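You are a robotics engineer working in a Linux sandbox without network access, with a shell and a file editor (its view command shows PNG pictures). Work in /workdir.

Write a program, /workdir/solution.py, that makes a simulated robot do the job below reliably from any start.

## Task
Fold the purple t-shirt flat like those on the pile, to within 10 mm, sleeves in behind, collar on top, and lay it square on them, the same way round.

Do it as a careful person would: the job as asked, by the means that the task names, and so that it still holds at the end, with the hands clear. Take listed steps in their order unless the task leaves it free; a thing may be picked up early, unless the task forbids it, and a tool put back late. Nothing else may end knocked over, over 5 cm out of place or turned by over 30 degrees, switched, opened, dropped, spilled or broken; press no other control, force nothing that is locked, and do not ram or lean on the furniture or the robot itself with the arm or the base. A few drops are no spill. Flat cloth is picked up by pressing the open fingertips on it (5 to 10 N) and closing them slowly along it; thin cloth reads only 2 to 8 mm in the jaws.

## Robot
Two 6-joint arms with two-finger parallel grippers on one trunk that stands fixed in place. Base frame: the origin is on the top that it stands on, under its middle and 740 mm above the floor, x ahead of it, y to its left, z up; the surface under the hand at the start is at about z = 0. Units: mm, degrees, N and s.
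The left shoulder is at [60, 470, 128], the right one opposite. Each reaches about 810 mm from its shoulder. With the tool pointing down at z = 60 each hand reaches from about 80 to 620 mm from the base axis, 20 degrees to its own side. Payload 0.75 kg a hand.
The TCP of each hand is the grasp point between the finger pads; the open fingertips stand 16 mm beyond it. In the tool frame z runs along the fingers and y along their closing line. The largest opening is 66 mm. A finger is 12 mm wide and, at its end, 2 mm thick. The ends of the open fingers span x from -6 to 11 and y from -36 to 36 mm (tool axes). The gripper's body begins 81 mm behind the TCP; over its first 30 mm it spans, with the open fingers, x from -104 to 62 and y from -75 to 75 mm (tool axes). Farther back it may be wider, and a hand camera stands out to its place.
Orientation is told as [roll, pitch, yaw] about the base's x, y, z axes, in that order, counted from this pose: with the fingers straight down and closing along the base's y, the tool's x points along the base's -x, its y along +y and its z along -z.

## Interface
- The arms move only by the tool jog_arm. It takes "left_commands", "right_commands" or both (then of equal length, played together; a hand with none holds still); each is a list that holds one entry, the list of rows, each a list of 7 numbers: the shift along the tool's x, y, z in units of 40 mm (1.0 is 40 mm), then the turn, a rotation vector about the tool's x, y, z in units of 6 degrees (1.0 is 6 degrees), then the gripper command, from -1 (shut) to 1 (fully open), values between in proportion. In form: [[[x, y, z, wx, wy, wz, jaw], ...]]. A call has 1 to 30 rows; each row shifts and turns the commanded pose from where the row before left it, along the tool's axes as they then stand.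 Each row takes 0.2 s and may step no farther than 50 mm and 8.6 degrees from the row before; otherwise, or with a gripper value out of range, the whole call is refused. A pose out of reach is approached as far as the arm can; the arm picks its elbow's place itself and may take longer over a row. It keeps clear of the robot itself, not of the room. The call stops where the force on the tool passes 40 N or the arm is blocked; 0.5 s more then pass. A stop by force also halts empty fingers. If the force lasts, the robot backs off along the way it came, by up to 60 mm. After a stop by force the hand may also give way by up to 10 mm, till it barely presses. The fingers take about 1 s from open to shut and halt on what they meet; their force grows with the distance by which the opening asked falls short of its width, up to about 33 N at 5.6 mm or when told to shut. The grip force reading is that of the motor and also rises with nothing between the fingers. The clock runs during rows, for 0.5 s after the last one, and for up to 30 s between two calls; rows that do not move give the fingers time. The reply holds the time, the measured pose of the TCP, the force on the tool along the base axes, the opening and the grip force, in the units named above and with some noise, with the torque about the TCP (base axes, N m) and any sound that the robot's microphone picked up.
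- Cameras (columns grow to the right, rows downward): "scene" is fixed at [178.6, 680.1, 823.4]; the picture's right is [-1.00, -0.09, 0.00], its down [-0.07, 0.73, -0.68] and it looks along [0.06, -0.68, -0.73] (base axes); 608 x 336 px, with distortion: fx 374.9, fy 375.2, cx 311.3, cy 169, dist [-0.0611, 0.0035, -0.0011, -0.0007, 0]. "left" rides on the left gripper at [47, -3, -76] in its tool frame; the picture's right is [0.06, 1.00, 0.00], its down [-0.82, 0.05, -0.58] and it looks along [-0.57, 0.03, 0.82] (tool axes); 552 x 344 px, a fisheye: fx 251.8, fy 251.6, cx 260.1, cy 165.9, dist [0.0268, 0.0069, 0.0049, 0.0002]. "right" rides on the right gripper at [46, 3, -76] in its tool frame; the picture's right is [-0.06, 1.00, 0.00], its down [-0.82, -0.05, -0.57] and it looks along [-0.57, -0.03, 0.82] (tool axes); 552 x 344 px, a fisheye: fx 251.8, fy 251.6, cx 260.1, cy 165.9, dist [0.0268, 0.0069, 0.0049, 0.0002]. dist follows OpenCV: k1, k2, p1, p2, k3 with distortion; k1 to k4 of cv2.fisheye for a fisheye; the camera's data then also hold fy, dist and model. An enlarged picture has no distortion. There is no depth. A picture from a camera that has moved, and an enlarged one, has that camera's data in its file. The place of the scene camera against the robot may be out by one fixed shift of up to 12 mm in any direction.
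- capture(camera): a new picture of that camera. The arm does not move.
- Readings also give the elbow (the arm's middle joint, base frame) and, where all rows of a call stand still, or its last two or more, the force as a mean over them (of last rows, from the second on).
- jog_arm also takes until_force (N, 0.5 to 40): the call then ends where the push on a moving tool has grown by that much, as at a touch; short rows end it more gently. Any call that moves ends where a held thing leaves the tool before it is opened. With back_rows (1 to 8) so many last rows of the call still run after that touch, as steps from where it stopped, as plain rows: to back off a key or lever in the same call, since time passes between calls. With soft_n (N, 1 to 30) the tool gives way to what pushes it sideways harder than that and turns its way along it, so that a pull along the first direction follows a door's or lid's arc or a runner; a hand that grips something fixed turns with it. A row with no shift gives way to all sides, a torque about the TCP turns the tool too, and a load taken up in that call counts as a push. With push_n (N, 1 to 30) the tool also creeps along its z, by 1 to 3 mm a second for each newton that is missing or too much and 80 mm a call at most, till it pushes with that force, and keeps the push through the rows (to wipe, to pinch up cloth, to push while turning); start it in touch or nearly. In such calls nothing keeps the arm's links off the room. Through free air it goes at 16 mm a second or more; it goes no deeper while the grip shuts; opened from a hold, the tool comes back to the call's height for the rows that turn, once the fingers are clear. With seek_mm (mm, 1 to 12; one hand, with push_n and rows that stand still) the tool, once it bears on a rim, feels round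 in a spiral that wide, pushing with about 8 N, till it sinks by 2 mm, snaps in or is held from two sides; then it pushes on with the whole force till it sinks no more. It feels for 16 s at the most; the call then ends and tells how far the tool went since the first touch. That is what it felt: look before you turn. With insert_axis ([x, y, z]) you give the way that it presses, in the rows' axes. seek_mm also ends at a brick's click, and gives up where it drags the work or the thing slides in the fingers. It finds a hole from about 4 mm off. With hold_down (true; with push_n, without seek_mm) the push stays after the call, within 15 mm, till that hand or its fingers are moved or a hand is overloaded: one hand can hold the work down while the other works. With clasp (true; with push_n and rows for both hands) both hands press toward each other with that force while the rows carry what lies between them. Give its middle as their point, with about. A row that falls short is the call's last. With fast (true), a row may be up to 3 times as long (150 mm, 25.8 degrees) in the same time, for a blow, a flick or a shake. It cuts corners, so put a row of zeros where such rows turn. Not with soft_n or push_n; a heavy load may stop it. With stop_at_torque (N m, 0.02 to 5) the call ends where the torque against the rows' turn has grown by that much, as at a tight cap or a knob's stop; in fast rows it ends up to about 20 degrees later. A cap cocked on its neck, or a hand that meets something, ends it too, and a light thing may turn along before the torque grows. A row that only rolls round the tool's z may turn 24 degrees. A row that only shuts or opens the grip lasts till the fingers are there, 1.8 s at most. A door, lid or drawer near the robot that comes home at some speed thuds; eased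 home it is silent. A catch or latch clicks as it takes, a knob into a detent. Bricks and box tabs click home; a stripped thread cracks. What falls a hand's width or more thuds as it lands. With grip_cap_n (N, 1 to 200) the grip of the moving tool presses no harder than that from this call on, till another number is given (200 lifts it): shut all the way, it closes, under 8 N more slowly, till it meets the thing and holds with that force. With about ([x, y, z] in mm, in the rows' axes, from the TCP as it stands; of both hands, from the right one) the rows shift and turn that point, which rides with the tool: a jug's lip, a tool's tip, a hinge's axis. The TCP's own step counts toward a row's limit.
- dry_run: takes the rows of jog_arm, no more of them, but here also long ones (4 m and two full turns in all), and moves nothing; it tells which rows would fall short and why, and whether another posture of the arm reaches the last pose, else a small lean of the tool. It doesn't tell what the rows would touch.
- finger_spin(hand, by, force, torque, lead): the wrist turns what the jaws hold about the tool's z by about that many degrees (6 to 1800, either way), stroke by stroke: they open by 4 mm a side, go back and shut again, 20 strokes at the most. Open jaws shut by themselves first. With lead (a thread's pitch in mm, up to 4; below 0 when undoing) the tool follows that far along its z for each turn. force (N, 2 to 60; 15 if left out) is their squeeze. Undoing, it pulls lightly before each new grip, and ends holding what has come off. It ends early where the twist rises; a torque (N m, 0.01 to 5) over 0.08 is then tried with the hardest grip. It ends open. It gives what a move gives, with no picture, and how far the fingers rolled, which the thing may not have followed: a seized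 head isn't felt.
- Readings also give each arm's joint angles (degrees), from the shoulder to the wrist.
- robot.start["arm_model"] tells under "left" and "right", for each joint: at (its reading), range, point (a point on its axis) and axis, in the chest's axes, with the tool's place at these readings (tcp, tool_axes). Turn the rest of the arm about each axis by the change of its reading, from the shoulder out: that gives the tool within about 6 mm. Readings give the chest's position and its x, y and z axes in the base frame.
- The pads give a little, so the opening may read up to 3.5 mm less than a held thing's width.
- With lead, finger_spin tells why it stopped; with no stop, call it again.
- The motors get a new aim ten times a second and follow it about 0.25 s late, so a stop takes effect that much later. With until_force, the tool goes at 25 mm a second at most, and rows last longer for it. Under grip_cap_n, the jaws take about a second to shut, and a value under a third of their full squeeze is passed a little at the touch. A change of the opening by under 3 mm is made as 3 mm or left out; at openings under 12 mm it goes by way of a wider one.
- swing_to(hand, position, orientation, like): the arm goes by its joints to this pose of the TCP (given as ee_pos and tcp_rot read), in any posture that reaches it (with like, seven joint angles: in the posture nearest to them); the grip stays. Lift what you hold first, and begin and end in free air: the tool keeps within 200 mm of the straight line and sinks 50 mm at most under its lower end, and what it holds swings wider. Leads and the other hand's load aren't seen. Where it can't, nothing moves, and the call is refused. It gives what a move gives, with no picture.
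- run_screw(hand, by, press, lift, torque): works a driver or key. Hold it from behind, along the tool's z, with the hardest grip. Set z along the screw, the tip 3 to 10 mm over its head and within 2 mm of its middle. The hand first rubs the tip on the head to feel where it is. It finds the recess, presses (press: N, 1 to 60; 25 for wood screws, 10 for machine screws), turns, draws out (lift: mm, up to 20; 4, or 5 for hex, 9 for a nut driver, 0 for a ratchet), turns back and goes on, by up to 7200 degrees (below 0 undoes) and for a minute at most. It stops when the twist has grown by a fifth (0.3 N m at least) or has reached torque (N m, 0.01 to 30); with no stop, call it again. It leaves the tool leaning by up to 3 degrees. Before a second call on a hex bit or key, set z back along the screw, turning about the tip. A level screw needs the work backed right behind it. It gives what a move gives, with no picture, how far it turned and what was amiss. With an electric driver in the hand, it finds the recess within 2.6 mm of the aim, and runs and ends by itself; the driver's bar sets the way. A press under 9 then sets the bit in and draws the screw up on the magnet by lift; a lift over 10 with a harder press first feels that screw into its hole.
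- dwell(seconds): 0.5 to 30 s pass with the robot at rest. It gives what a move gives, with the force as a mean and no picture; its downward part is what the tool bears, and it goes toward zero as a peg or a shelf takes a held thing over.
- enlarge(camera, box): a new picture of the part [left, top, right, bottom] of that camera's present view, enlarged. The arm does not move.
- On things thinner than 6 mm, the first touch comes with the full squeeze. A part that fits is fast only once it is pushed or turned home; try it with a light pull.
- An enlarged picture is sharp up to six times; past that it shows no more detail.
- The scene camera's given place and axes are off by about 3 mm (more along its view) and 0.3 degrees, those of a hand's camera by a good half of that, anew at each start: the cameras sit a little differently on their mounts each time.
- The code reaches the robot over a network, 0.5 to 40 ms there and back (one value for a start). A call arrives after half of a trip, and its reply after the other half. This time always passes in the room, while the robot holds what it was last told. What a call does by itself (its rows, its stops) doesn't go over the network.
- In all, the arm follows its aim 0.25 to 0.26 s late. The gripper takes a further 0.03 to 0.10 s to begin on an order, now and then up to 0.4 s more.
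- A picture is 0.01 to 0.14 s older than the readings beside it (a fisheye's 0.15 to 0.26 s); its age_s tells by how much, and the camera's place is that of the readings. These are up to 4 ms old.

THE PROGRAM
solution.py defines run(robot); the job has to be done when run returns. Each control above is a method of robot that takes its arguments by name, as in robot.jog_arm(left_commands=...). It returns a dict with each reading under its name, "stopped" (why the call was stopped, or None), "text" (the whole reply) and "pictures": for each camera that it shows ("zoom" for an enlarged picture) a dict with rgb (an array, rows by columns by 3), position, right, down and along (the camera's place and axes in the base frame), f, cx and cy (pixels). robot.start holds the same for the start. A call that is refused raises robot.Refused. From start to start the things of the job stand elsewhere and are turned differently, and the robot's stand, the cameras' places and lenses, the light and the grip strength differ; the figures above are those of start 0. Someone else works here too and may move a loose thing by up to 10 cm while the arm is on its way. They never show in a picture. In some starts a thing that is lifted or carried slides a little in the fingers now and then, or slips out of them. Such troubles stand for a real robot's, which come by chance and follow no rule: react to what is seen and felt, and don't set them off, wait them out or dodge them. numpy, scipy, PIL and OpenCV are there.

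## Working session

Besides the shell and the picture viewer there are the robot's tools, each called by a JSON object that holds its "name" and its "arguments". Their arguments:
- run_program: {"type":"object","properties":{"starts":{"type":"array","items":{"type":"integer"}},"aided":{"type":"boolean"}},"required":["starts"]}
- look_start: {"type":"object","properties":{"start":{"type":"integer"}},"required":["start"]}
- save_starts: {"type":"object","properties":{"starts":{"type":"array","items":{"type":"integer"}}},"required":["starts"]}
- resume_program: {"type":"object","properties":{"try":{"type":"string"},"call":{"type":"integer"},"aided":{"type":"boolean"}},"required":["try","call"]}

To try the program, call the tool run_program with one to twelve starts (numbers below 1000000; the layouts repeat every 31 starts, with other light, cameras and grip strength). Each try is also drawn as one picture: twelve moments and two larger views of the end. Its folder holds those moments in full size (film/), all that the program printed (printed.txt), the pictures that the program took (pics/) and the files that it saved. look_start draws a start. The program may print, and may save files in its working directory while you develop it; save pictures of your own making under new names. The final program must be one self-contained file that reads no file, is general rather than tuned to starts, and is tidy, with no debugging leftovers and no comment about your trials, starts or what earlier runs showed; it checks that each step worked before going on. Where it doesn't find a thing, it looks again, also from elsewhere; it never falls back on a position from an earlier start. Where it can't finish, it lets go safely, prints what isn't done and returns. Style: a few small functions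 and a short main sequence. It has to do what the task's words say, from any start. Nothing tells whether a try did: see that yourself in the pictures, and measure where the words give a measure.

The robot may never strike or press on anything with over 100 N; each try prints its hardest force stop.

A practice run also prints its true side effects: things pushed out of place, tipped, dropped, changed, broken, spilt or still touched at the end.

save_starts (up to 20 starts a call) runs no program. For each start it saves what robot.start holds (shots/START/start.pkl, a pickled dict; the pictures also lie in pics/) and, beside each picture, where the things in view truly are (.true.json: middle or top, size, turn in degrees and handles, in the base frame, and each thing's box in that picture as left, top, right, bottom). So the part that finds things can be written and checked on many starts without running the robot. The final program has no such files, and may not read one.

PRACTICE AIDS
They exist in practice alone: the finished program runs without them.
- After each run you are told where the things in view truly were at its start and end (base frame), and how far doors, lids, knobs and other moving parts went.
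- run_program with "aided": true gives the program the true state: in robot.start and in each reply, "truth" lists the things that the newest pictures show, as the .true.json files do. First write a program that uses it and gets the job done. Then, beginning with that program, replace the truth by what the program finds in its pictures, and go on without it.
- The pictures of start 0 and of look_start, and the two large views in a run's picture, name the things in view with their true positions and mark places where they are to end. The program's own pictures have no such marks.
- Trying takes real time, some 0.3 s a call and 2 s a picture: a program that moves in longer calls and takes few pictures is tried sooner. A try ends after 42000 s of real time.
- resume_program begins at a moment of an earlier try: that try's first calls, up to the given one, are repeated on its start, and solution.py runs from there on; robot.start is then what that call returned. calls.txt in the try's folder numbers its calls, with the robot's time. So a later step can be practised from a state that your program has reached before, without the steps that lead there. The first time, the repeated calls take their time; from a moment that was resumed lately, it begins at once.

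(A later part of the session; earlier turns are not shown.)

```bash
cd /workdir/dev; ROW=1 U=240 python folds.py 011 0.6 6 '0::should|sleeve|corner|half' '20::should|sleeve|corner|half' '26::should|sleeve|corner|half' '27::should|sleeve|corner|half' '30:08:08|sleeve|corner|half' '24:07:07|sleeve|corner|half' | grep -v 'sleeve\|should\|failed'
```

```text
0 15_corner [56, 70, 84, 99, 94, 94, 92] [151, 162, 160, 155, 169, 228, 171] z 32.0
0 17_corner [60, 77, 90, 101, 97, 96, 96] [55, 53, 72, 84, 91, 93, 90] z 41.0
0 18_half [0, 0, 0, 93, 97, 98, 94] [0, 0, 0, 79, 95, 95, 90] z 47.0
20 08_corner [54, 69, 79, 86, 93, 96, 85] [166, 164, 158, 154, 217, 225, 149] z 37.0
20 10_corner [63, 74, 84, 85, 91, 94, 85] [68, 80, 97, 100, 95, 99, 98] z 36.0
20 12_half [0, 0, 0, 85, 91, 92, 85] [0, 0, 0, 109, 100, 99, 100] z 44.0
26 11_corner [35, 39, 64, 78, 92, 101, 88] [187, 178, 168, 162, 216, 217, 126] z 47.0
26 13_corner [42, 41, 66, 80, 92, 110, 83] [66, 67, 83, 92, 94, 91, 76] z 45.0
26 14_half [0, 0, 0, 84, 94, 108, 81] [0, 0, 0, 101, 99, 91, 78] z 62.0
27 10_corner [61, 68, 70, 77, 85, 87, 87] [138, 139, 149, 150, 224, 210, 125] z 34.0
27 12_corner [74, 75, 77, 79, 83, 85, 81] [55, 80, 96, 93, 95, 92, 91] z 32.0
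27 13_half [0, 0, 0, 88, 89, 89, 83] [0, 0, 0, 87, 93, 94, 95] z 46.0
30 10_corner [43, 53, 62, 75, 86, 96, 94] [159, 157, 155, 154, 221, 225, 136] z 37.0
30 12_corner [41, 51, 60, 71, 86, 95, 89] [75, 90, 98, 99, 93, 101, 101] z 37.0
30 13_half [0, 0, 0, 64, 97, 99, 98] [0, 0, 0, 86, 95, 99, 98] z 59.0
24 09_corner [58, 63, 67, 68, 68, 75, 76] [151, 150, 156, 156, 218, 216, 141] z 33.0
24 11_corner [23, 37, 52, 63, 72, 86, 83] [87, 89, 88, 85, 97, 99, 92] z 40.0
24 12_half [0, 0, 0, 61, 83, 86, 82] [0, 0, 0, 36, 101, 96, 90] z 47.0
```

View /tmp/a.png

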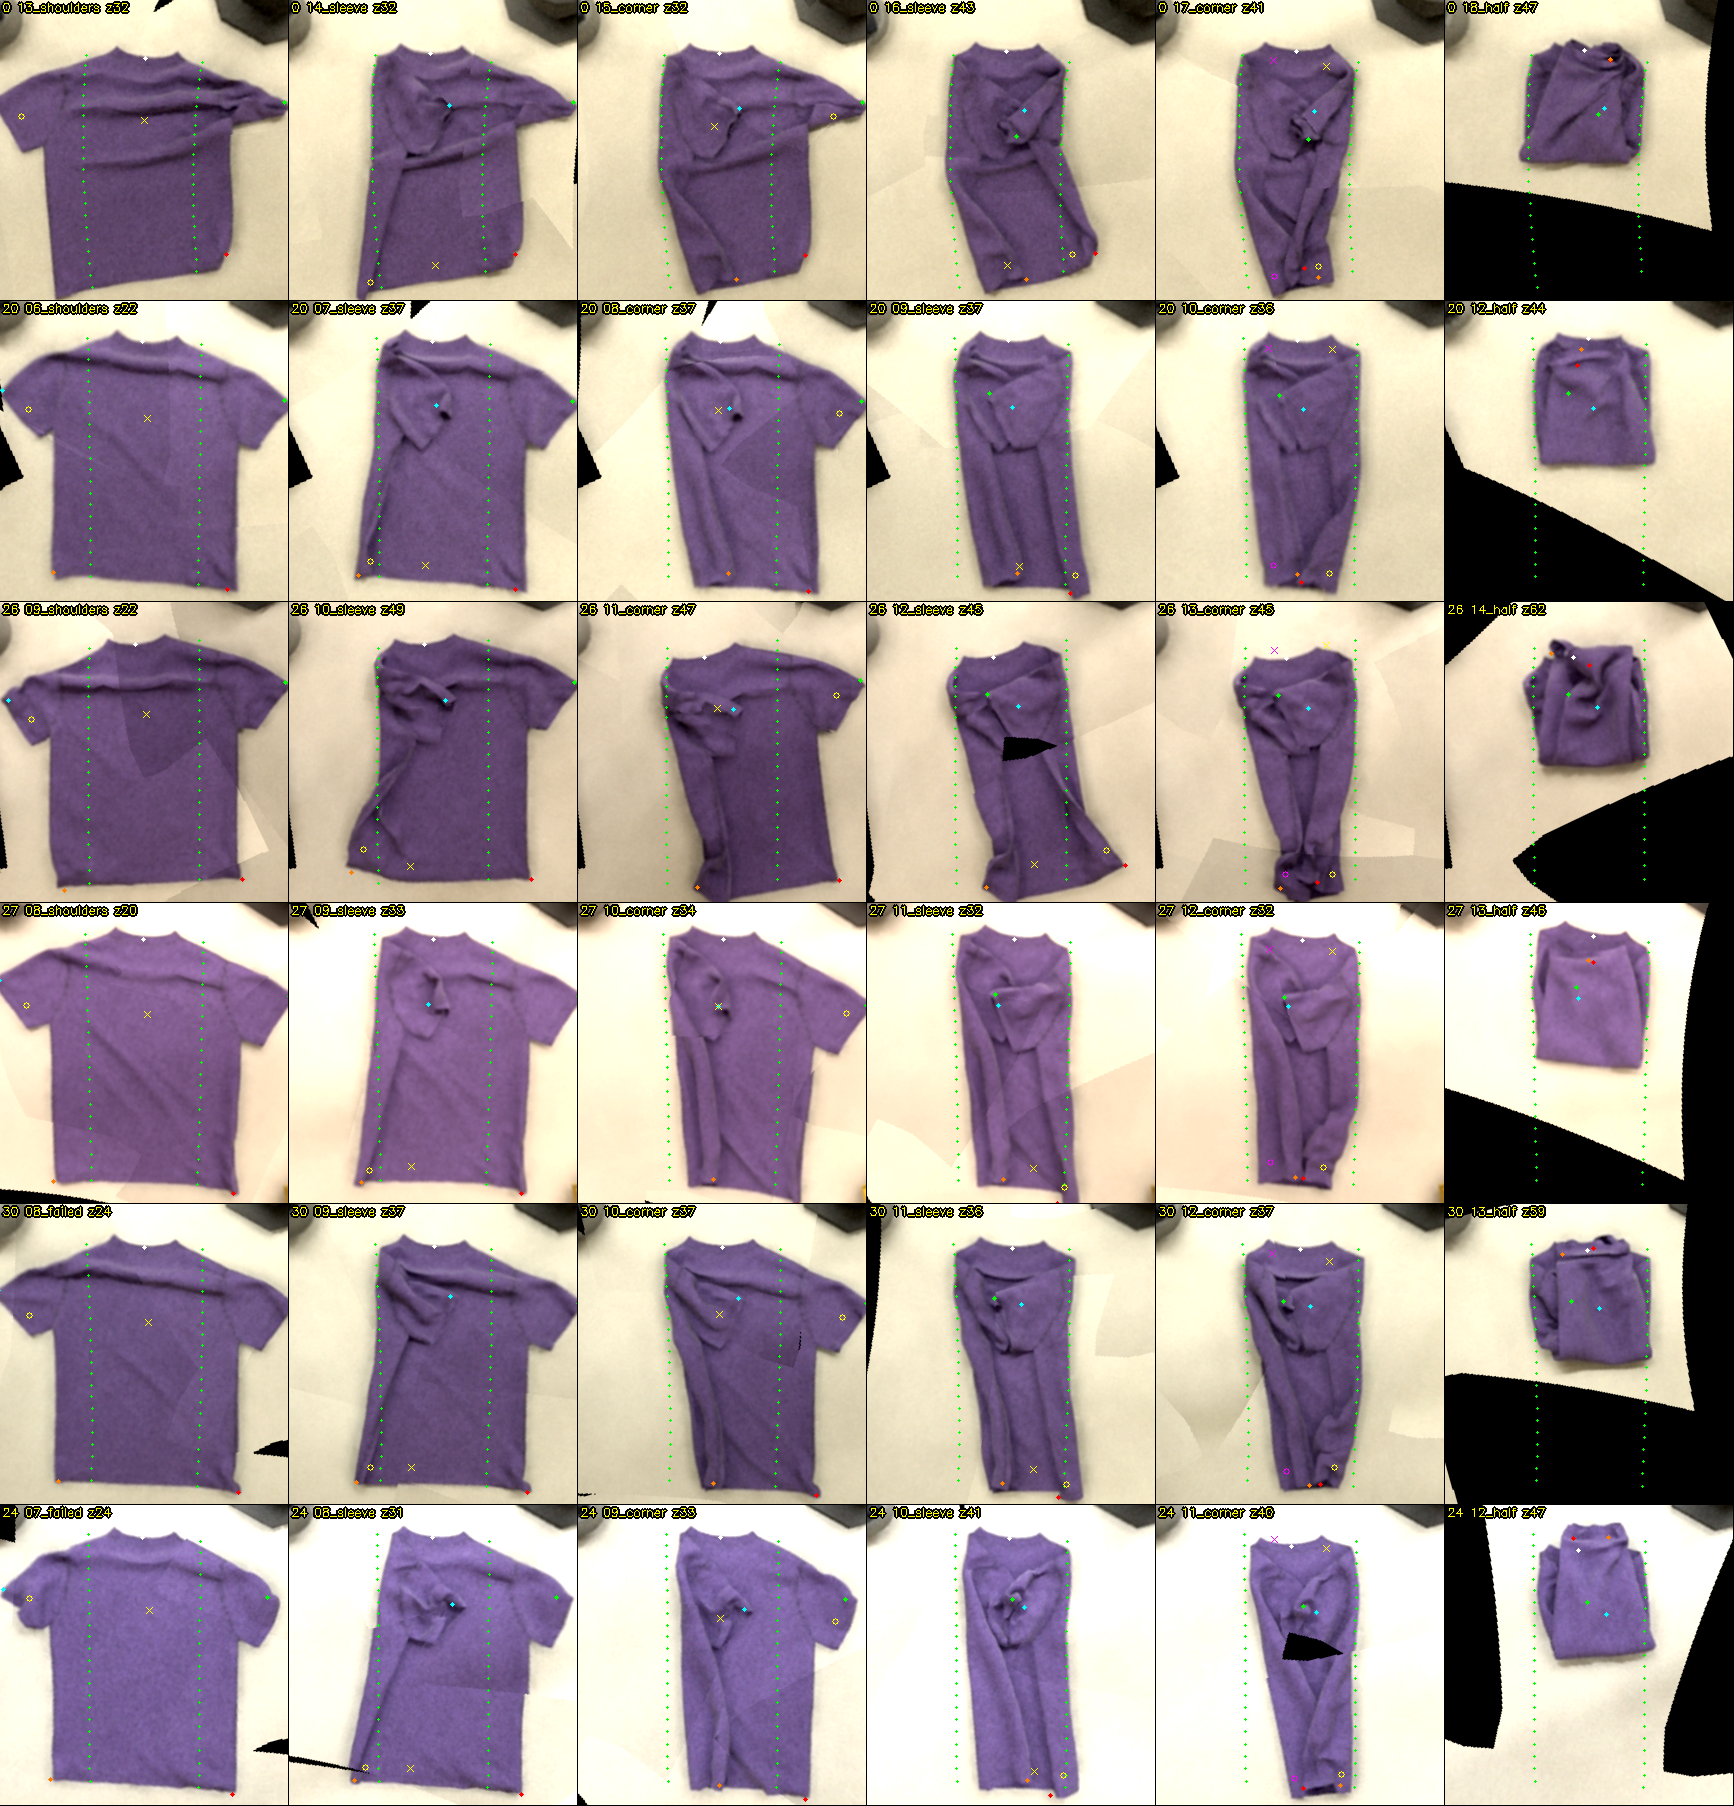

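```bash
cd /workdir/src; wc -l *.py; cat core.py
```

```text
   482 core.py
   448 core_009.py
   477 core_010.py
    70 dbg.py
   175 hands.py
   166 hands_009.py
   180 hands_010.py
   135 hands_old.py
   276 job1.py
   318 job2.py
   371 job3.py
   364 job4.py
    19 x1.py
  3481 total
"""Unfolds a crumpled t-shirt, folds it like those on the pile and lays it on them."""
from dataclasses import dataclass

import cv2
import numpy as np
from scipy import ndimage
from scipy.optimize import least_squares
from scipy.spatial import cKDTree
from scipy.spatial.transform import Rotation

HANDS = ("left", "right")
SIDE = {"left": 1, "right": -1}
SHOULDER = {"left": np.array([60.0, 470, 128]), "right": np.array([60.0, -470, 128])}
JOINT_LOW = np.array([-165, -98, 30, -100, 14, -165])
JOINT_HIGH = np.array([165, 65, 170, 100, 120, 165])
HAND_RIM = np.array([[x, s * y, -97] for x, y in ((-104, 0), (-104, 45), (0, 75), (62, 45), (62, 0))
                     for s in (-1, 1)], float)
FAR_LIMIT = 590
OPEN = 66
CELL = 2.0


class Trouble(Exception):
    """A step did not work."""


# ---------------------------------------------------------------- geometry

def rot(axes, *angles):
    """Turns about moving axes in degrees, as matrices; the angles may be arrays."""
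    result = np.eye(3)
    for axis, angle in zip(axes, angles):
        cross = np.cross(np.eye(3), np.eye(3)["XYZ".index(axis)])
        angle = np.radians(angle)[..., None, None]
        result = result @ (np.eye(3) + np.sin(angle) * cross + (1 - np.cos(angle)) * (cross @ cross))
    return result


def norm(v):
    return np.linalg.norm(v, axis=-1)


def bearing(v):
    return np.degrees(np.arctan2(v[..., 1], v[..., 0]))


def toward(angle):
    return np.stack([np.cos(np.radians(angle)), np.sin(np.radians(angle))], -1)


def wrap(angle, period=360):
    return (angle + period / 2) % period - period / 2


def at_height(xy, z):
    return np.concatenate([xy, np.broadcast_to(z, np.shape(xy)[:-1])[..., None]], -1)


def grid(*axes):
    return np.stack(np.meshgrid(*axes, indexing="ij"), -1).reshape(-1, len(axes)).astype(float)


@dataclass
class Frame:
    """A garment's place on the table: u runs across it to the right, v along it toward the collar."""
    origin: np.ndarray
    angle: float

    def world(self, uv):
        return self.origin + np.asarray(uv) @ toward(np.array([self.angle - 90, self.angle]))

    def local(self, xy):
        return (xy - self.origin) @ toward(np.array([self.angle - 90, self.angle])).T


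def forward(hand, joints):
    """Fingertip position and tool axes at these joint angles."""
    q = np.moveaxis(joints, -1, 0)
    upper, fore = rot("ZY", q[0], q[1]), rot("ZY", q[0], q[1] + q[2] - 90)
    axes = fore @ rot("XYX", *q[3:]) @ rot("Y", 90)
    return SHOULDER[hand] + upper @ [60, 0, 300] + 300 * fore[..., 0] + 216 * axes[..., 2], axes


def inverse(hand, tip, axes):
    """Joint angles for a fingertip pose; a stretched arm where it is out of reach."""
    wrist = tip - 216 * axes[..., 2] - SHOULDER[hand]
    span = norm(wrist)
    rise = np.degrees(np.arcsin(wrist[..., 2] / span))
    upper, fore = (np.degrees(np.arccos(np.clip((a * a + span ** 2 - b * b) / (2 * a * span), -1, 1)))
                   for a, b in ((305.94, 300), (300, 305.94)))
    rest = np.swapaxes(rot("ZY", bearing(wrist), fore - rise), -1, -2) @ axes @ rot("Y", -90)
    arm = np.stack([bearing(wrist), 78.69 - rise - upper, 11.31 + upper + fore], -1)
    return np.concatenate([arm, Rotation.from_matrix(rest).as_euler("XYX", degrees=True)], -1)


def hand_axes(heading, tilt):
    """Tool axes with the jaws closing across `heading`, the fingers tilted along the vectors `tilt`."""
    swing = Rotation.from_rotvec(at_height(tilt[..., ::-1] * [1, -1], 0), degrees=True).as_matrix()
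    return swing @ rot("Z", heading) @ np.diag([-1.0, 1, -1])


# ---------------------------------------------------------------- arms

class Arms:
    """Moves both arms along joint paths, allowing for the offsets of their joint readings."""

    def __init__(self, robot):
        self.robot, self.reply = robot, robot.start
        self.offset = {hand: np.zeros(6) for hand in HANDS}
        self.command = {hand: self.read(hand) for hand in HANDS}
        self.opening = {hand: OPEN for hand in HANDS}
        self.queue, self.holding = [], set()
        self.pile, self.pile_size, self.pile_top = None, None, 0.0

    def read(self, hand):
        axes = rot("ZYX", *self.reply[hand + "_tcp_rot"][::-1]) @ np.diag([-1.0, 1, -1])
        return inverse(hand, self.reply[hand + "_ee_pos"] + 16 * axes[:, 2], axes)

    def tip(self, hand):
        return forward(hand, self.read(hand) + self.offset[hand])[0]

    def aim(self, hand):
        """Joint angles at the end of all that is planned."""
        return (self.queue[-1][0] if self.queue else self.command)[hand] + self.offset[hand]

    def holds(self, hand):
        return self.reply[hand + "_finger_gap"] > 0.8

    def over_pile(self, points, margin):
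        return (abs(self.pile.local(points[..., :2])) < self.pile_size / 2 + margin).all(-1)

    def strain(self, hand, tip, axes, partner=None, room=0):
        """Joint angles for candidate poses, and how far each breaks a joint limit or a clearance."""
        joints = inverse(hand, tip, axes)
        wrist = tip - 216 * axes[:, :, 2]
        cost = abs(joints - np.clip(joints, JOINT_LOW, JOINT_HIGH)).sum(1)
        cost += np.maximum(0, norm(wrist - SHOULDER[hand]) - 598)
        rim = np.asarray(tip)[..., None, :] + HAND_RIM @ np.swapaxes(axes, 1, 2)
        floor = 15 + (self.pile_top * self.over_pile(rim, 15) if self.pile else 0)
        gaps = [rim[..., 2] - floor, FAR_LIMIT - rim[..., 0], norm(rim[..., :2] - SHOULDER[hand][:2]) - 105]
        elbow = SHOULDER[hand] + rot("ZY", joints[:, 0], joints[:, 1]) @ [60, 0, 300]
        for part, size in ((rim, 55), (np.linspace(wrist, elbow, 4, axis=1), 100)):
            gaps.append(np.hypot(part[..., 0] + 0.31 * np.maximum(0, part[..., 2] - 100), part[..., 1]) - size - room)
        if partner is not None:
            for part, size in ((rim, 20), (wrist[:, None], 65)):
                gaps.append((part - (tip + partner) / 2) @ (tip - partner) / norm(tip - partner) - size)
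        return joints, cost + sum(np.maximum(0, -gap.min(1)) for gap in gaps)

    def plan(self, paths=None, opening=None, step=48.0, rows=1):
        """Queues rows along joint paths {hand: [joints, ...]}, while the jaws go evenly to `opening`."""
        joints, jaws = self.queue[-1] if self.queue else (self.command, self.opening)
        count = max(map(len, paths.values())) if paths else 1
        fine, cost = {}, np.full(count * 12, 1e-6)
        for hand in HANDS:
            path = [np.clip(q, JOINT_LOW, JOINT_HIGH) - self.offset[hand] for q in (paths or {}).get(hand, [])]
            path = np.array([joints[hand], *path])
            fine[hand] = ndimage.map_coordinates(
                path, grid(np.linspace(0, len(path) - 1, len(cost) + 1), range(6)).T, order=1,
                mode="nearest").reshape(-1, 6)
            tips, axes = forward(hand, fine[hand])
            turns = Rotation.from_matrix(np.swapaxes(axes[:-1], 1, 2) @ axes[1:]).magnitude()
            cost = np.max([cost, norm(np.diff(tips - 16 * axes[..., 2], axis=0)) / step, np.degrees(turns) / 8.2], 0)
        total = np.concatenate([[0], np.cumsum(cost)])
        rows = max(rows, int(np.ceil(total[-1])))
        for part in np.arange(1, rows + 1) / rows:
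            self.queue.append((
                {h: np.array([np.interp(part * total[-1], total, q) for q in fine[h].T]) for h in HANDS},
                {h: jaws[h] + part * ((opening or {}).get(h, jaws[h]) - jaws[h]) for h in HANDS}))

    def rows(self, hand, states):
        tips, axes = forward(hand, np.array([self.command[hand]] + [joints[hand] for joints, _ in states]))
        shift = np.einsum("nij,ni->nj", axes[:-1], np.diff(tips - 16 * axes[..., 2], axis=0))
        turn = Rotation.from_matrix(np.swapaxes(axes[:-1], 1, 2) @ axes[1:]).as_rotvec(degrees=True)
        jaws = np.clip([2 * opening[hand] / OPEN - 1 for _, opening in states], -1, 1)
        return np.column_stack([shift / 40, turn / 6, jaws]).tolist()

    def play(self):
        """Runs the queued rows; raises Trouble where the robot ends them early."""
        queue, self.queue = self.queue, []
        for first in range(0, len(queue), 30):
            states = queue[first:first + 30]
            moving = [h for h in HANDS if any(norm(q[h] - self.command[h]) > 1e-6 or jaws[h] != self.opening[h]
                                              for q, jaws in states)] or HANDS
            self.reply = self.robot.jog_arm(**{hand + "_commands": [self.rows(hand, states)] for hand in moving})
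            self.command, self.opening = states[-1]
            if self.reply["stopped"] or "out of reach" in self.reply["text"]:
                self.command = {h: self.read(h) if h in moving else self.command[h] for h in HANDS}
                raise Trouble(self.reply["stopped"] or "a pose was out of reach")

    def others_away(self, paths):
        """These paths, and for each other empty hand one to its resting place."""
        return {h: [np.array([10 * SIDE[h], -25, 100, 0, 100, 0])] for h in HANDS if h not in self.holding} | paths


# ---------------------------------------------------------------- cameras

@dataclass
class Picture:
    hand: str
    joints: np.ndarray
    rgb: np.ndarray


class Eyes:
    """The two hand cameras: choosing views, calibrating the joint offsets, mapping the table."""

    def __init__(self, arms):
        self.arms, self.lens, self.mount = arms, {}, {}
        self.random = np.random.default_rng(0)
        for hand in HANDS:
            self.lens[hand] = lens = arms.robot.start["pictures"][hand]
            tip, axes = forward(hand, arms.read(hand))
            self.mount[hand] = (axes.T @ (lens["position"] - tip),
                                axes.T @ np.column_stack([lens["right"], lens["down"], lens["along"]]))

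    def camera(self, hand, joints):
        tip, axes = forward(hand, joints)
        return tip + axes @ self.mount[hand][0], axes @ self.mount[hand][1]

    def project(self, hand, joints, points, margin=0):
        """Pixels of points, and how well each is seen from above (0 where the fingers hide it)."""
        lens, (place, axes) = self.lens[hand], self.camera(hand, joints)
        sight = points - place[..., None, :]
        local = sight @ axes
        off_axis = norm(local[..., :2]) + 1e-9
        angle = np.arctan2(off_axis, local[..., 2])
        radius = angle * np.polyval([*lens["dist"][::-1], 1], angle ** 2)
        shift = local[..., :2] * (radius / off_axis)[..., None] * [lens["f"], lens["fy"]]
        pixels = shift + [lens["cx"], lens["cy"]]
        across, down = abs(shift[..., 0]), shift[..., 1]
        clear = ((down < 0.28 * np.clip(across - 90, 0, 130) - 66 - margin)
                 | (across < 0.24 * np.maximum(0, down + 35) + 68 - margin))
        clear &= (norm(shift) < 255 - margin) & (abs(pixels[..., 1] - 171.5) < 169 - margin)
        return pixels, clear * (-sight[..., 2] / norm(sight)).clip(0) ** 2 / norm(sight)

    def views(self, hand, target, heights, count=3000):
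        """Random safe joint angles at which the hand's camera looks toward `target`."""
        draw = lambda low, high: self.random.uniform(low, high, count)
        place, turn = self.mount[hand]
        spread = 0.45 * heights[1] + max(0, norm(target[:2] - SHOULDER[hand][:2]) - 500)
        camera = target + at_height(toward(draw(0, 360)) * draw(0, spread)[:, None], draw(*heights))
        sight = target - camera
        axes = rot("ZYZ", bearing(sight), np.degrees(np.arccos(sight[:, 2] / norm(sight))), draw(-180, 180))
        axes = axes @ rot("XY", draw(-32, 30), draw(-25, 25)) @ turn.T
        tips = camera - axes @ place
        joints, cost = self.arms.strain(hand, tips, axes, room=55)
        return joints[(cost == 0) & (tips[:, 2] > self.arms.pile_top + 110) & (joints[:, 2] > 38) & (joints[:, 2] < 135)]

    def take(self, hand, views):
        """Pictures from these views, with the other arm out of the way."""
        pictures = []
        for joints in sorted(views, key=lambda q: q[5] * np.sign(views[0][5] - self.arms.aim(hand)[5])):
            self.arms.plan(self.arms.others_away({hand: [joints]}), {hand: OPEN})
            self.arms.plan(rows=2)
            try:
                self.arms.play()
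            except (Trouble, self.arms.robot.Refused) as trouble:
                print("A view was left out:", trouble)
                continue
            rgb = self.arms.robot.capture(camera=hand)["pictures"][hand]["rgb"]
            pictures.append(Picture(hand, self.arms.read(hand), rgb))
        return pictures

    def cover(self, hand, points, heights, most=4):
        """Pictures that together show `points` from as nearly above as the arm allows."""
        views = self.views(hand, points.mean(0), heights)
        quality = self.project(hand, views, points, margin=6)[1]
        quality = np.sqrt(quality / quality.max())
        quality[quality < 0.5 * quality.max(0)] = 0
        chosen, have = [], np.zeros(len(points))
        while len(chosen) < most and (not chosen or (have[quality.max(0) > 0] == 0).any()):
            travel = abs(views - (chosen[-1] if chosen else self.arms.aim(hand))).max(1)
            best = np.argmax(np.maximum(quality - have, 0).sum(1) * (1 - travel / 1500))
            chosen.append(views[best])
            have = np.maximum(have, quality[best])
        return self.take(hand, chosen)

    def chart(self, pictures, low, high, height):
        """The pictures laid on the level plane at `height`, without what the pile hides there."""
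        shape = ((np.asarray(high) - low) / CELL).astype(int)
        points = at_height(low + CELL * grid(range(shape[0]), range(shape[1])), height)
        rgb, best = np.zeros((*shape, 3), np.uint8), np.zeros(shape)
        for picture in pictures:
            joints = picture.joints + self.arms.offset[picture.hand]
            pixels, quality = self.project(picture.hand, joints, points)
            if self.arms.pile and height < self.arms.pile_top / 2:
                camera = self.camera(picture.hand, joints)[0]
                for part in np.linspace(0, self.arms.pile_top / camera[2], 4):
                    quality[self.arms.over_pile(points + part * (camera - points), 9)] = 0
            better = quality.reshape(shape) > best
            laid = cv2.remap(picture.rgb, pixels.reshape(*shape, 2).astype(np.float32), None, cv2.INTER_LINEAR)
            rgb[better], best[better] = laid[better], quality.reshape(shape)[better]
        return Chart(np.asarray(low), rgb, best > 0)

    def sight_print(self, hand, mark):
        """Joint angles and pixels of the print's marks, from a variety of wrist postures."""
        views = self.views(hand, mark, (260, 540), 12000)
        ring = mark + at_height(85 * toward(np.arange(0, 360, 45)), 0)
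        pixels, quality = self.project(hand, views, ring, margin=12)
        good = quality.min(1) > 0.45 * quality.min(1).max()
        views, traits = views[good], np.column_stack([views[good], pixels[good].mean(1) / 3])
        chosen = [0]
        while len(chosen) < 10:
            chosen.append(np.argmax(cKDTree(traits[chosen]).query(traits)[0]))
        found = [(picture.joints, self.chart([picture], mark[:2] - 200, mark[:2] + 200, mark[2]).marks())
                 for picture in self.take(hand, views[chosen])]
        return [(joints, self.project(hand, joints + self.arms.offset[hand], at_height(marks, mark[2]))[0])
                for joints, marks in found if marks is not None]

    def calibrate(self, mark):
        """Fits joint offsets and camera mounts to views of the print near `mark`; gives its height."""
        sightings = {hand: [] for hand in HANDS}
        for hand in HANDS * 3:
            if len(sightings[hand]) < 7:
                sightings[hand] += self.sight_print(hand, mark)
        if min(map(len, sightings.values())) < 5:
            raise Trouble("the print on the pile was not seen often enough")
        spread = np.tile([1.2, 0.5, 0.5, 4, 4, 4, 0.2, 0.2, 0.2, 1, 1, 1], 2)
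        mounts = dict(self.mount)

        def misfit(x):
            errors = []
            for hand, values in zip(HANDS, (x[9:] * spread).reshape(2, 12)):
                self.arms.offset[hand] = values[:6]
                self.mount[hand] = mounts[hand][0] + values[9:], mounts[hand][1] @ rot("XYZ", *values[6:9])
                joints, pixels = map(np.array, zip(*sightings[hand]))
                errors += [self.project(hand, joints + values[:6], x[:9].reshape(3, 3))[0] - pixels]
            return np.append(np.concatenate(errors) / 0.6, x[9:])

        rough = least_squares(misfit, np.append(np.tile(mark, 3), np.zeros(24)))
        fit = least_squares(misfit, rough.x, loss="soft_l1")
        if np.percentile(abs(misfit(fit.x)[:-24]), 85) > 3.5:
            self.arms.offset, self.mount = {hand: np.zeros(6) for hand in HANDS}, mounts
            raise Trouble("the views of the pile do not agree")
        print("CAL", list(map(len, sightings.values())), np.percentile(abs(fit.fun[:-24]), 85).round(2), fit.x[:9], self.arms.offset)  # DBG
        return fit.x[:9].reshape(3, 3).mean(0)


@dataclass
class Chart:
    """A top view of the table; rows run along x, columns along y."""
    corner: np.ndarray
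    rgb: np.ndarray
    seen: np.ndarray

    def __post_init__(self):
        red, green, blue = np.moveaxis(cv2.GaussianBlur(self.rgb.astype(np.float32), (0, 0), 0.7), -1, 0)
        total = red + green + blue + 20
        self.green = green
        self.purple = self.seen & (blue - green > 0.04 * total) & (red - green > 0.02 * total)
        self.cloth = ndimage.binary_fill_holes(self.purple)
        self.yellow = self.seen & self.cloth & (green - blue > 0.07 * total)
        self.xy = self.corner + CELL * np.stack(np.indices(self.seen.shape), -1)

    def at(self, layer, points):
        cells = np.moveaxis(points - self.corner, -1, 0) / CELL
        return ndimage.map_coordinates(layer.astype(np.float32), cells, order=0)

    def note(self):
        """Middle of the largest yellow print on purple cloth, or None."""
        spot = self.yellow & largest(ndimage.binary_dilation(self.yellow, iterations=4))
        return self.xy[spot].mean(0) if spot.sum() > 80 else None

    def marks(self):
        """The note's middle and a point in the left and the right half of the lettering, or None."""
        note = self.note()
        if note is None:
            return None
        top = ndimage.binary_fill_holes(ndimage.binary_closing(self.purple, iterations=6))
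        top = ndimage.binary_erosion(top, iterations=2) & (norm(self.xy - note) < 125)
        ink = top * np.maximum(0, self.green / np.median(self.green[top]) - 1.4)
        yellow = ndimage.binary_propagation(self.yellow & (ink > 0), mask=ink > 0.1)
        white = largest(ndimage.binary_dilation((ink > 0.3) & ~yellow, iterations=5)) & ~yellow & (ink > 0)
        if min(yellow.sum(), white.sum()) < 80 or not self.seen[ndimage.binary_dilation(yellow | white)].all():
            return None
        note, middle = (np.average(self.xy[part], 0, ink[part]) for part in (yellow, white))
        variance, axes = np.linalg.eigh(np.cov(self.xy[white].T, aweights=ink[white]))
        half = axes[:, 1] * np.sqrt(variance[1]) * np.sign(np.linalg.det([axes[:, 1], note - middle]))
        return np.array([note, middle - half, middle + half]) if variance[0] < 64 and 33 < norm(half) < 48 else None


def largest(mask):
    labels, _ = ndimage.label(mask)
    return labels == 1 + np.argmax(np.bincount(labels.ravel(), minlength=2)[1:])


# ---------------------------------------------------------------- the shirt

HALF_PATTERN = np.array([[157, 0], [157, 255], [195, 240], [247, 322], [157, 380], [62, 418], [53, 435], [22, 425]], float)
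PATTERN = np.concatenate([HALF_PATTERN, HALF_PATTERN[::-1] * [-1, 1]])


def trace(polygon, spacing):
    """Evenly spaced points round a counter-clockwise polygon, and the bearings of its outward normals."""
    closed = np.vstack([polygon, polygon[:1]])
    along = np.concatenate([[0], np.cumsum(norm(np.diff(closed, axis=0)))])
    points = np.column_stack([np.interp(np.arange(0, along[-1], spacing), along, c) for c in closed.T])
    return points, bearing(np.roll(points, -1, 0) - np.roll(points, 1, 0)) - 90


OUTLINE, OUTLINE_NORMALS = trace(PATTERN, 6)
NECK = OUTLINE[:, 1] > 412
SHOULDERS = (OUTLINE[:, 1] > 385) & ~NECK
HEM = OUTLINE[:, 1] < 1
SIDES = (OUTLINE[:, 1] < 220) & ~HEM
SLEEVES = abs(OUTLINE[:, 0]) > 175


def shape_terms(uv):
    """The terms by which the pattern may shift, shear and bend at these places."""
    u, v = np.moveaxis((np.asarray(uv) - [0, 220]) / 200, -1, 0)
    return np.stack([np.ones_like(u), u, v, u * v, v * v], -1)


class Shirt:
    """The shirt as one chart shows it: its edge, and the place where its pattern fits that best."""

    def __init__(self, chart, before=None):
        self.chart, self.mask = chart, largest(ndimage.binary_opening(chart.cloth))
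        self.area = self.mask.sum() * CELL ** 2
        if self.area < 8000:
            raise Trouble("the shirt is not in view")
        self.points = chart.xy[self.mask]
        contour = cv2.findContours(self.mask.astype(np.uint8), cv2.RETR_EXTERNAL, cv2.CHAIN_APPROX_NONE)[0][0]
        edge = ndimage.gaussian_filter1d(chart.corner + CELL * contour[:, 0, ::-1], 1.2, axis=0, mode="wrap")
        self.edge, self.normals = trace(edge, 4)
        self.tree = cKDTree(self.edge)
        if before:
            self.frame, self.warp, self.fits = before.frame, before.warp, self.match(before.frame, before.warp, 12)[0]
        else:
            self.frame, self.warp, self.fits = max(map(self.refine, self.guesses()), key=lambda fit: fit[2] @ (1 + NECK))

    def guesses(self):
        peaks = []
        for angle in range(0, 360, 3):
            own, seen = np.nonzero(abs(wrap(OUTLINE_NORMALS[:, None] + angle - 90 - self.normals)) < 20)
            origins = self.edge[seen] - Frame(np.zeros(2), angle).world(OUTLINE)[own]
            votes, *bins = np.histogram2d(*origins.T, [np.arange(-900, 1300, 8)] * 2, weights=1.0 + NECK[own])
            votes = cv2.GaussianBlur(votes, (3, 3), 0.8)
            cell = np.unravel_index(votes.argmax(), votes.shape)
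            peaks.append((votes.max(), Frame(bins[0][list(cell)] + 4.0, angle)))
        return [frame for _, frame in sorted(peaks, key=lambda peak: -peak[0])[:12]]

    def match(self, frame, warp, reach):
        """Which points of the pattern lie within reach of the edge, the edge's normals there and how far off it is."""
        points = frame.world(OUTLINE) + shape_terms(OUTLINE) @ warp
        distance, near = self.tree.query(points)
        fits = (distance < reach) & (abs(wrap(OUTLINE_NORMALS + frame.angle - 90 - self.normals[near])) < 35)
        normals = toward(self.normals[near][fits])
        return fits, normals, ((self.edge[near] - points)[fits] * normals).sum(1)

    def refine(self, frame):
        """Draws the pattern onto the edge, letting it give a little; tells which of its points get there."""
        warp, stiffness = np.zeros((5, 2)), np.diag(np.repeat([0.02, 0.4, 0.4, 1.2, 1.2], 2))
        for reach in (14, 18, 18, 18, 16, 14, 12, 10, 8, 8):
            fits, normals, errors = self.match(frame, warp, reach)
            slope = (shape_terms(OUTLINE[fits])[:, :, None] * normals[:, None]).reshape(-1, 10)
            warp = np.linalg.solve(slope.T @ slope + stiffness, slope.T @ (errors + slope @ warp.ravel())).reshape(5, 2)
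        return frame, warp, fits

    def place(self, uv):
        """Where these places of the pattern lie on the table."""
        return self.frame.world(uv) + shape_terms(uv) @ self.warp

    def course(self, start, end):
        return bearing(self.place(end) - self.place(start))

    def covered(self, us, vs):
        """Those of these places of the pattern on which cloth lies."""
        places = grid(us, vs)
        places = places[self.chart.at(self.mask, self.place(places)) > 0]
        if len(places) == 0:
            raise Trouble("the shirt is not where it lay")
        return places

    def fit(self, part, side=0):
        """The share of that part of the pattern (on that side) which lies on the edge."""
        return self.fits[part & (OUTLINE[:, 0] * side >= 0)].mean()

    def face_up(self):
        chest = norm(self.chart.xy[self.chart.yellow & self.mask] - self.place([0, 318])) < 55
        return chest.sum() > 100
```

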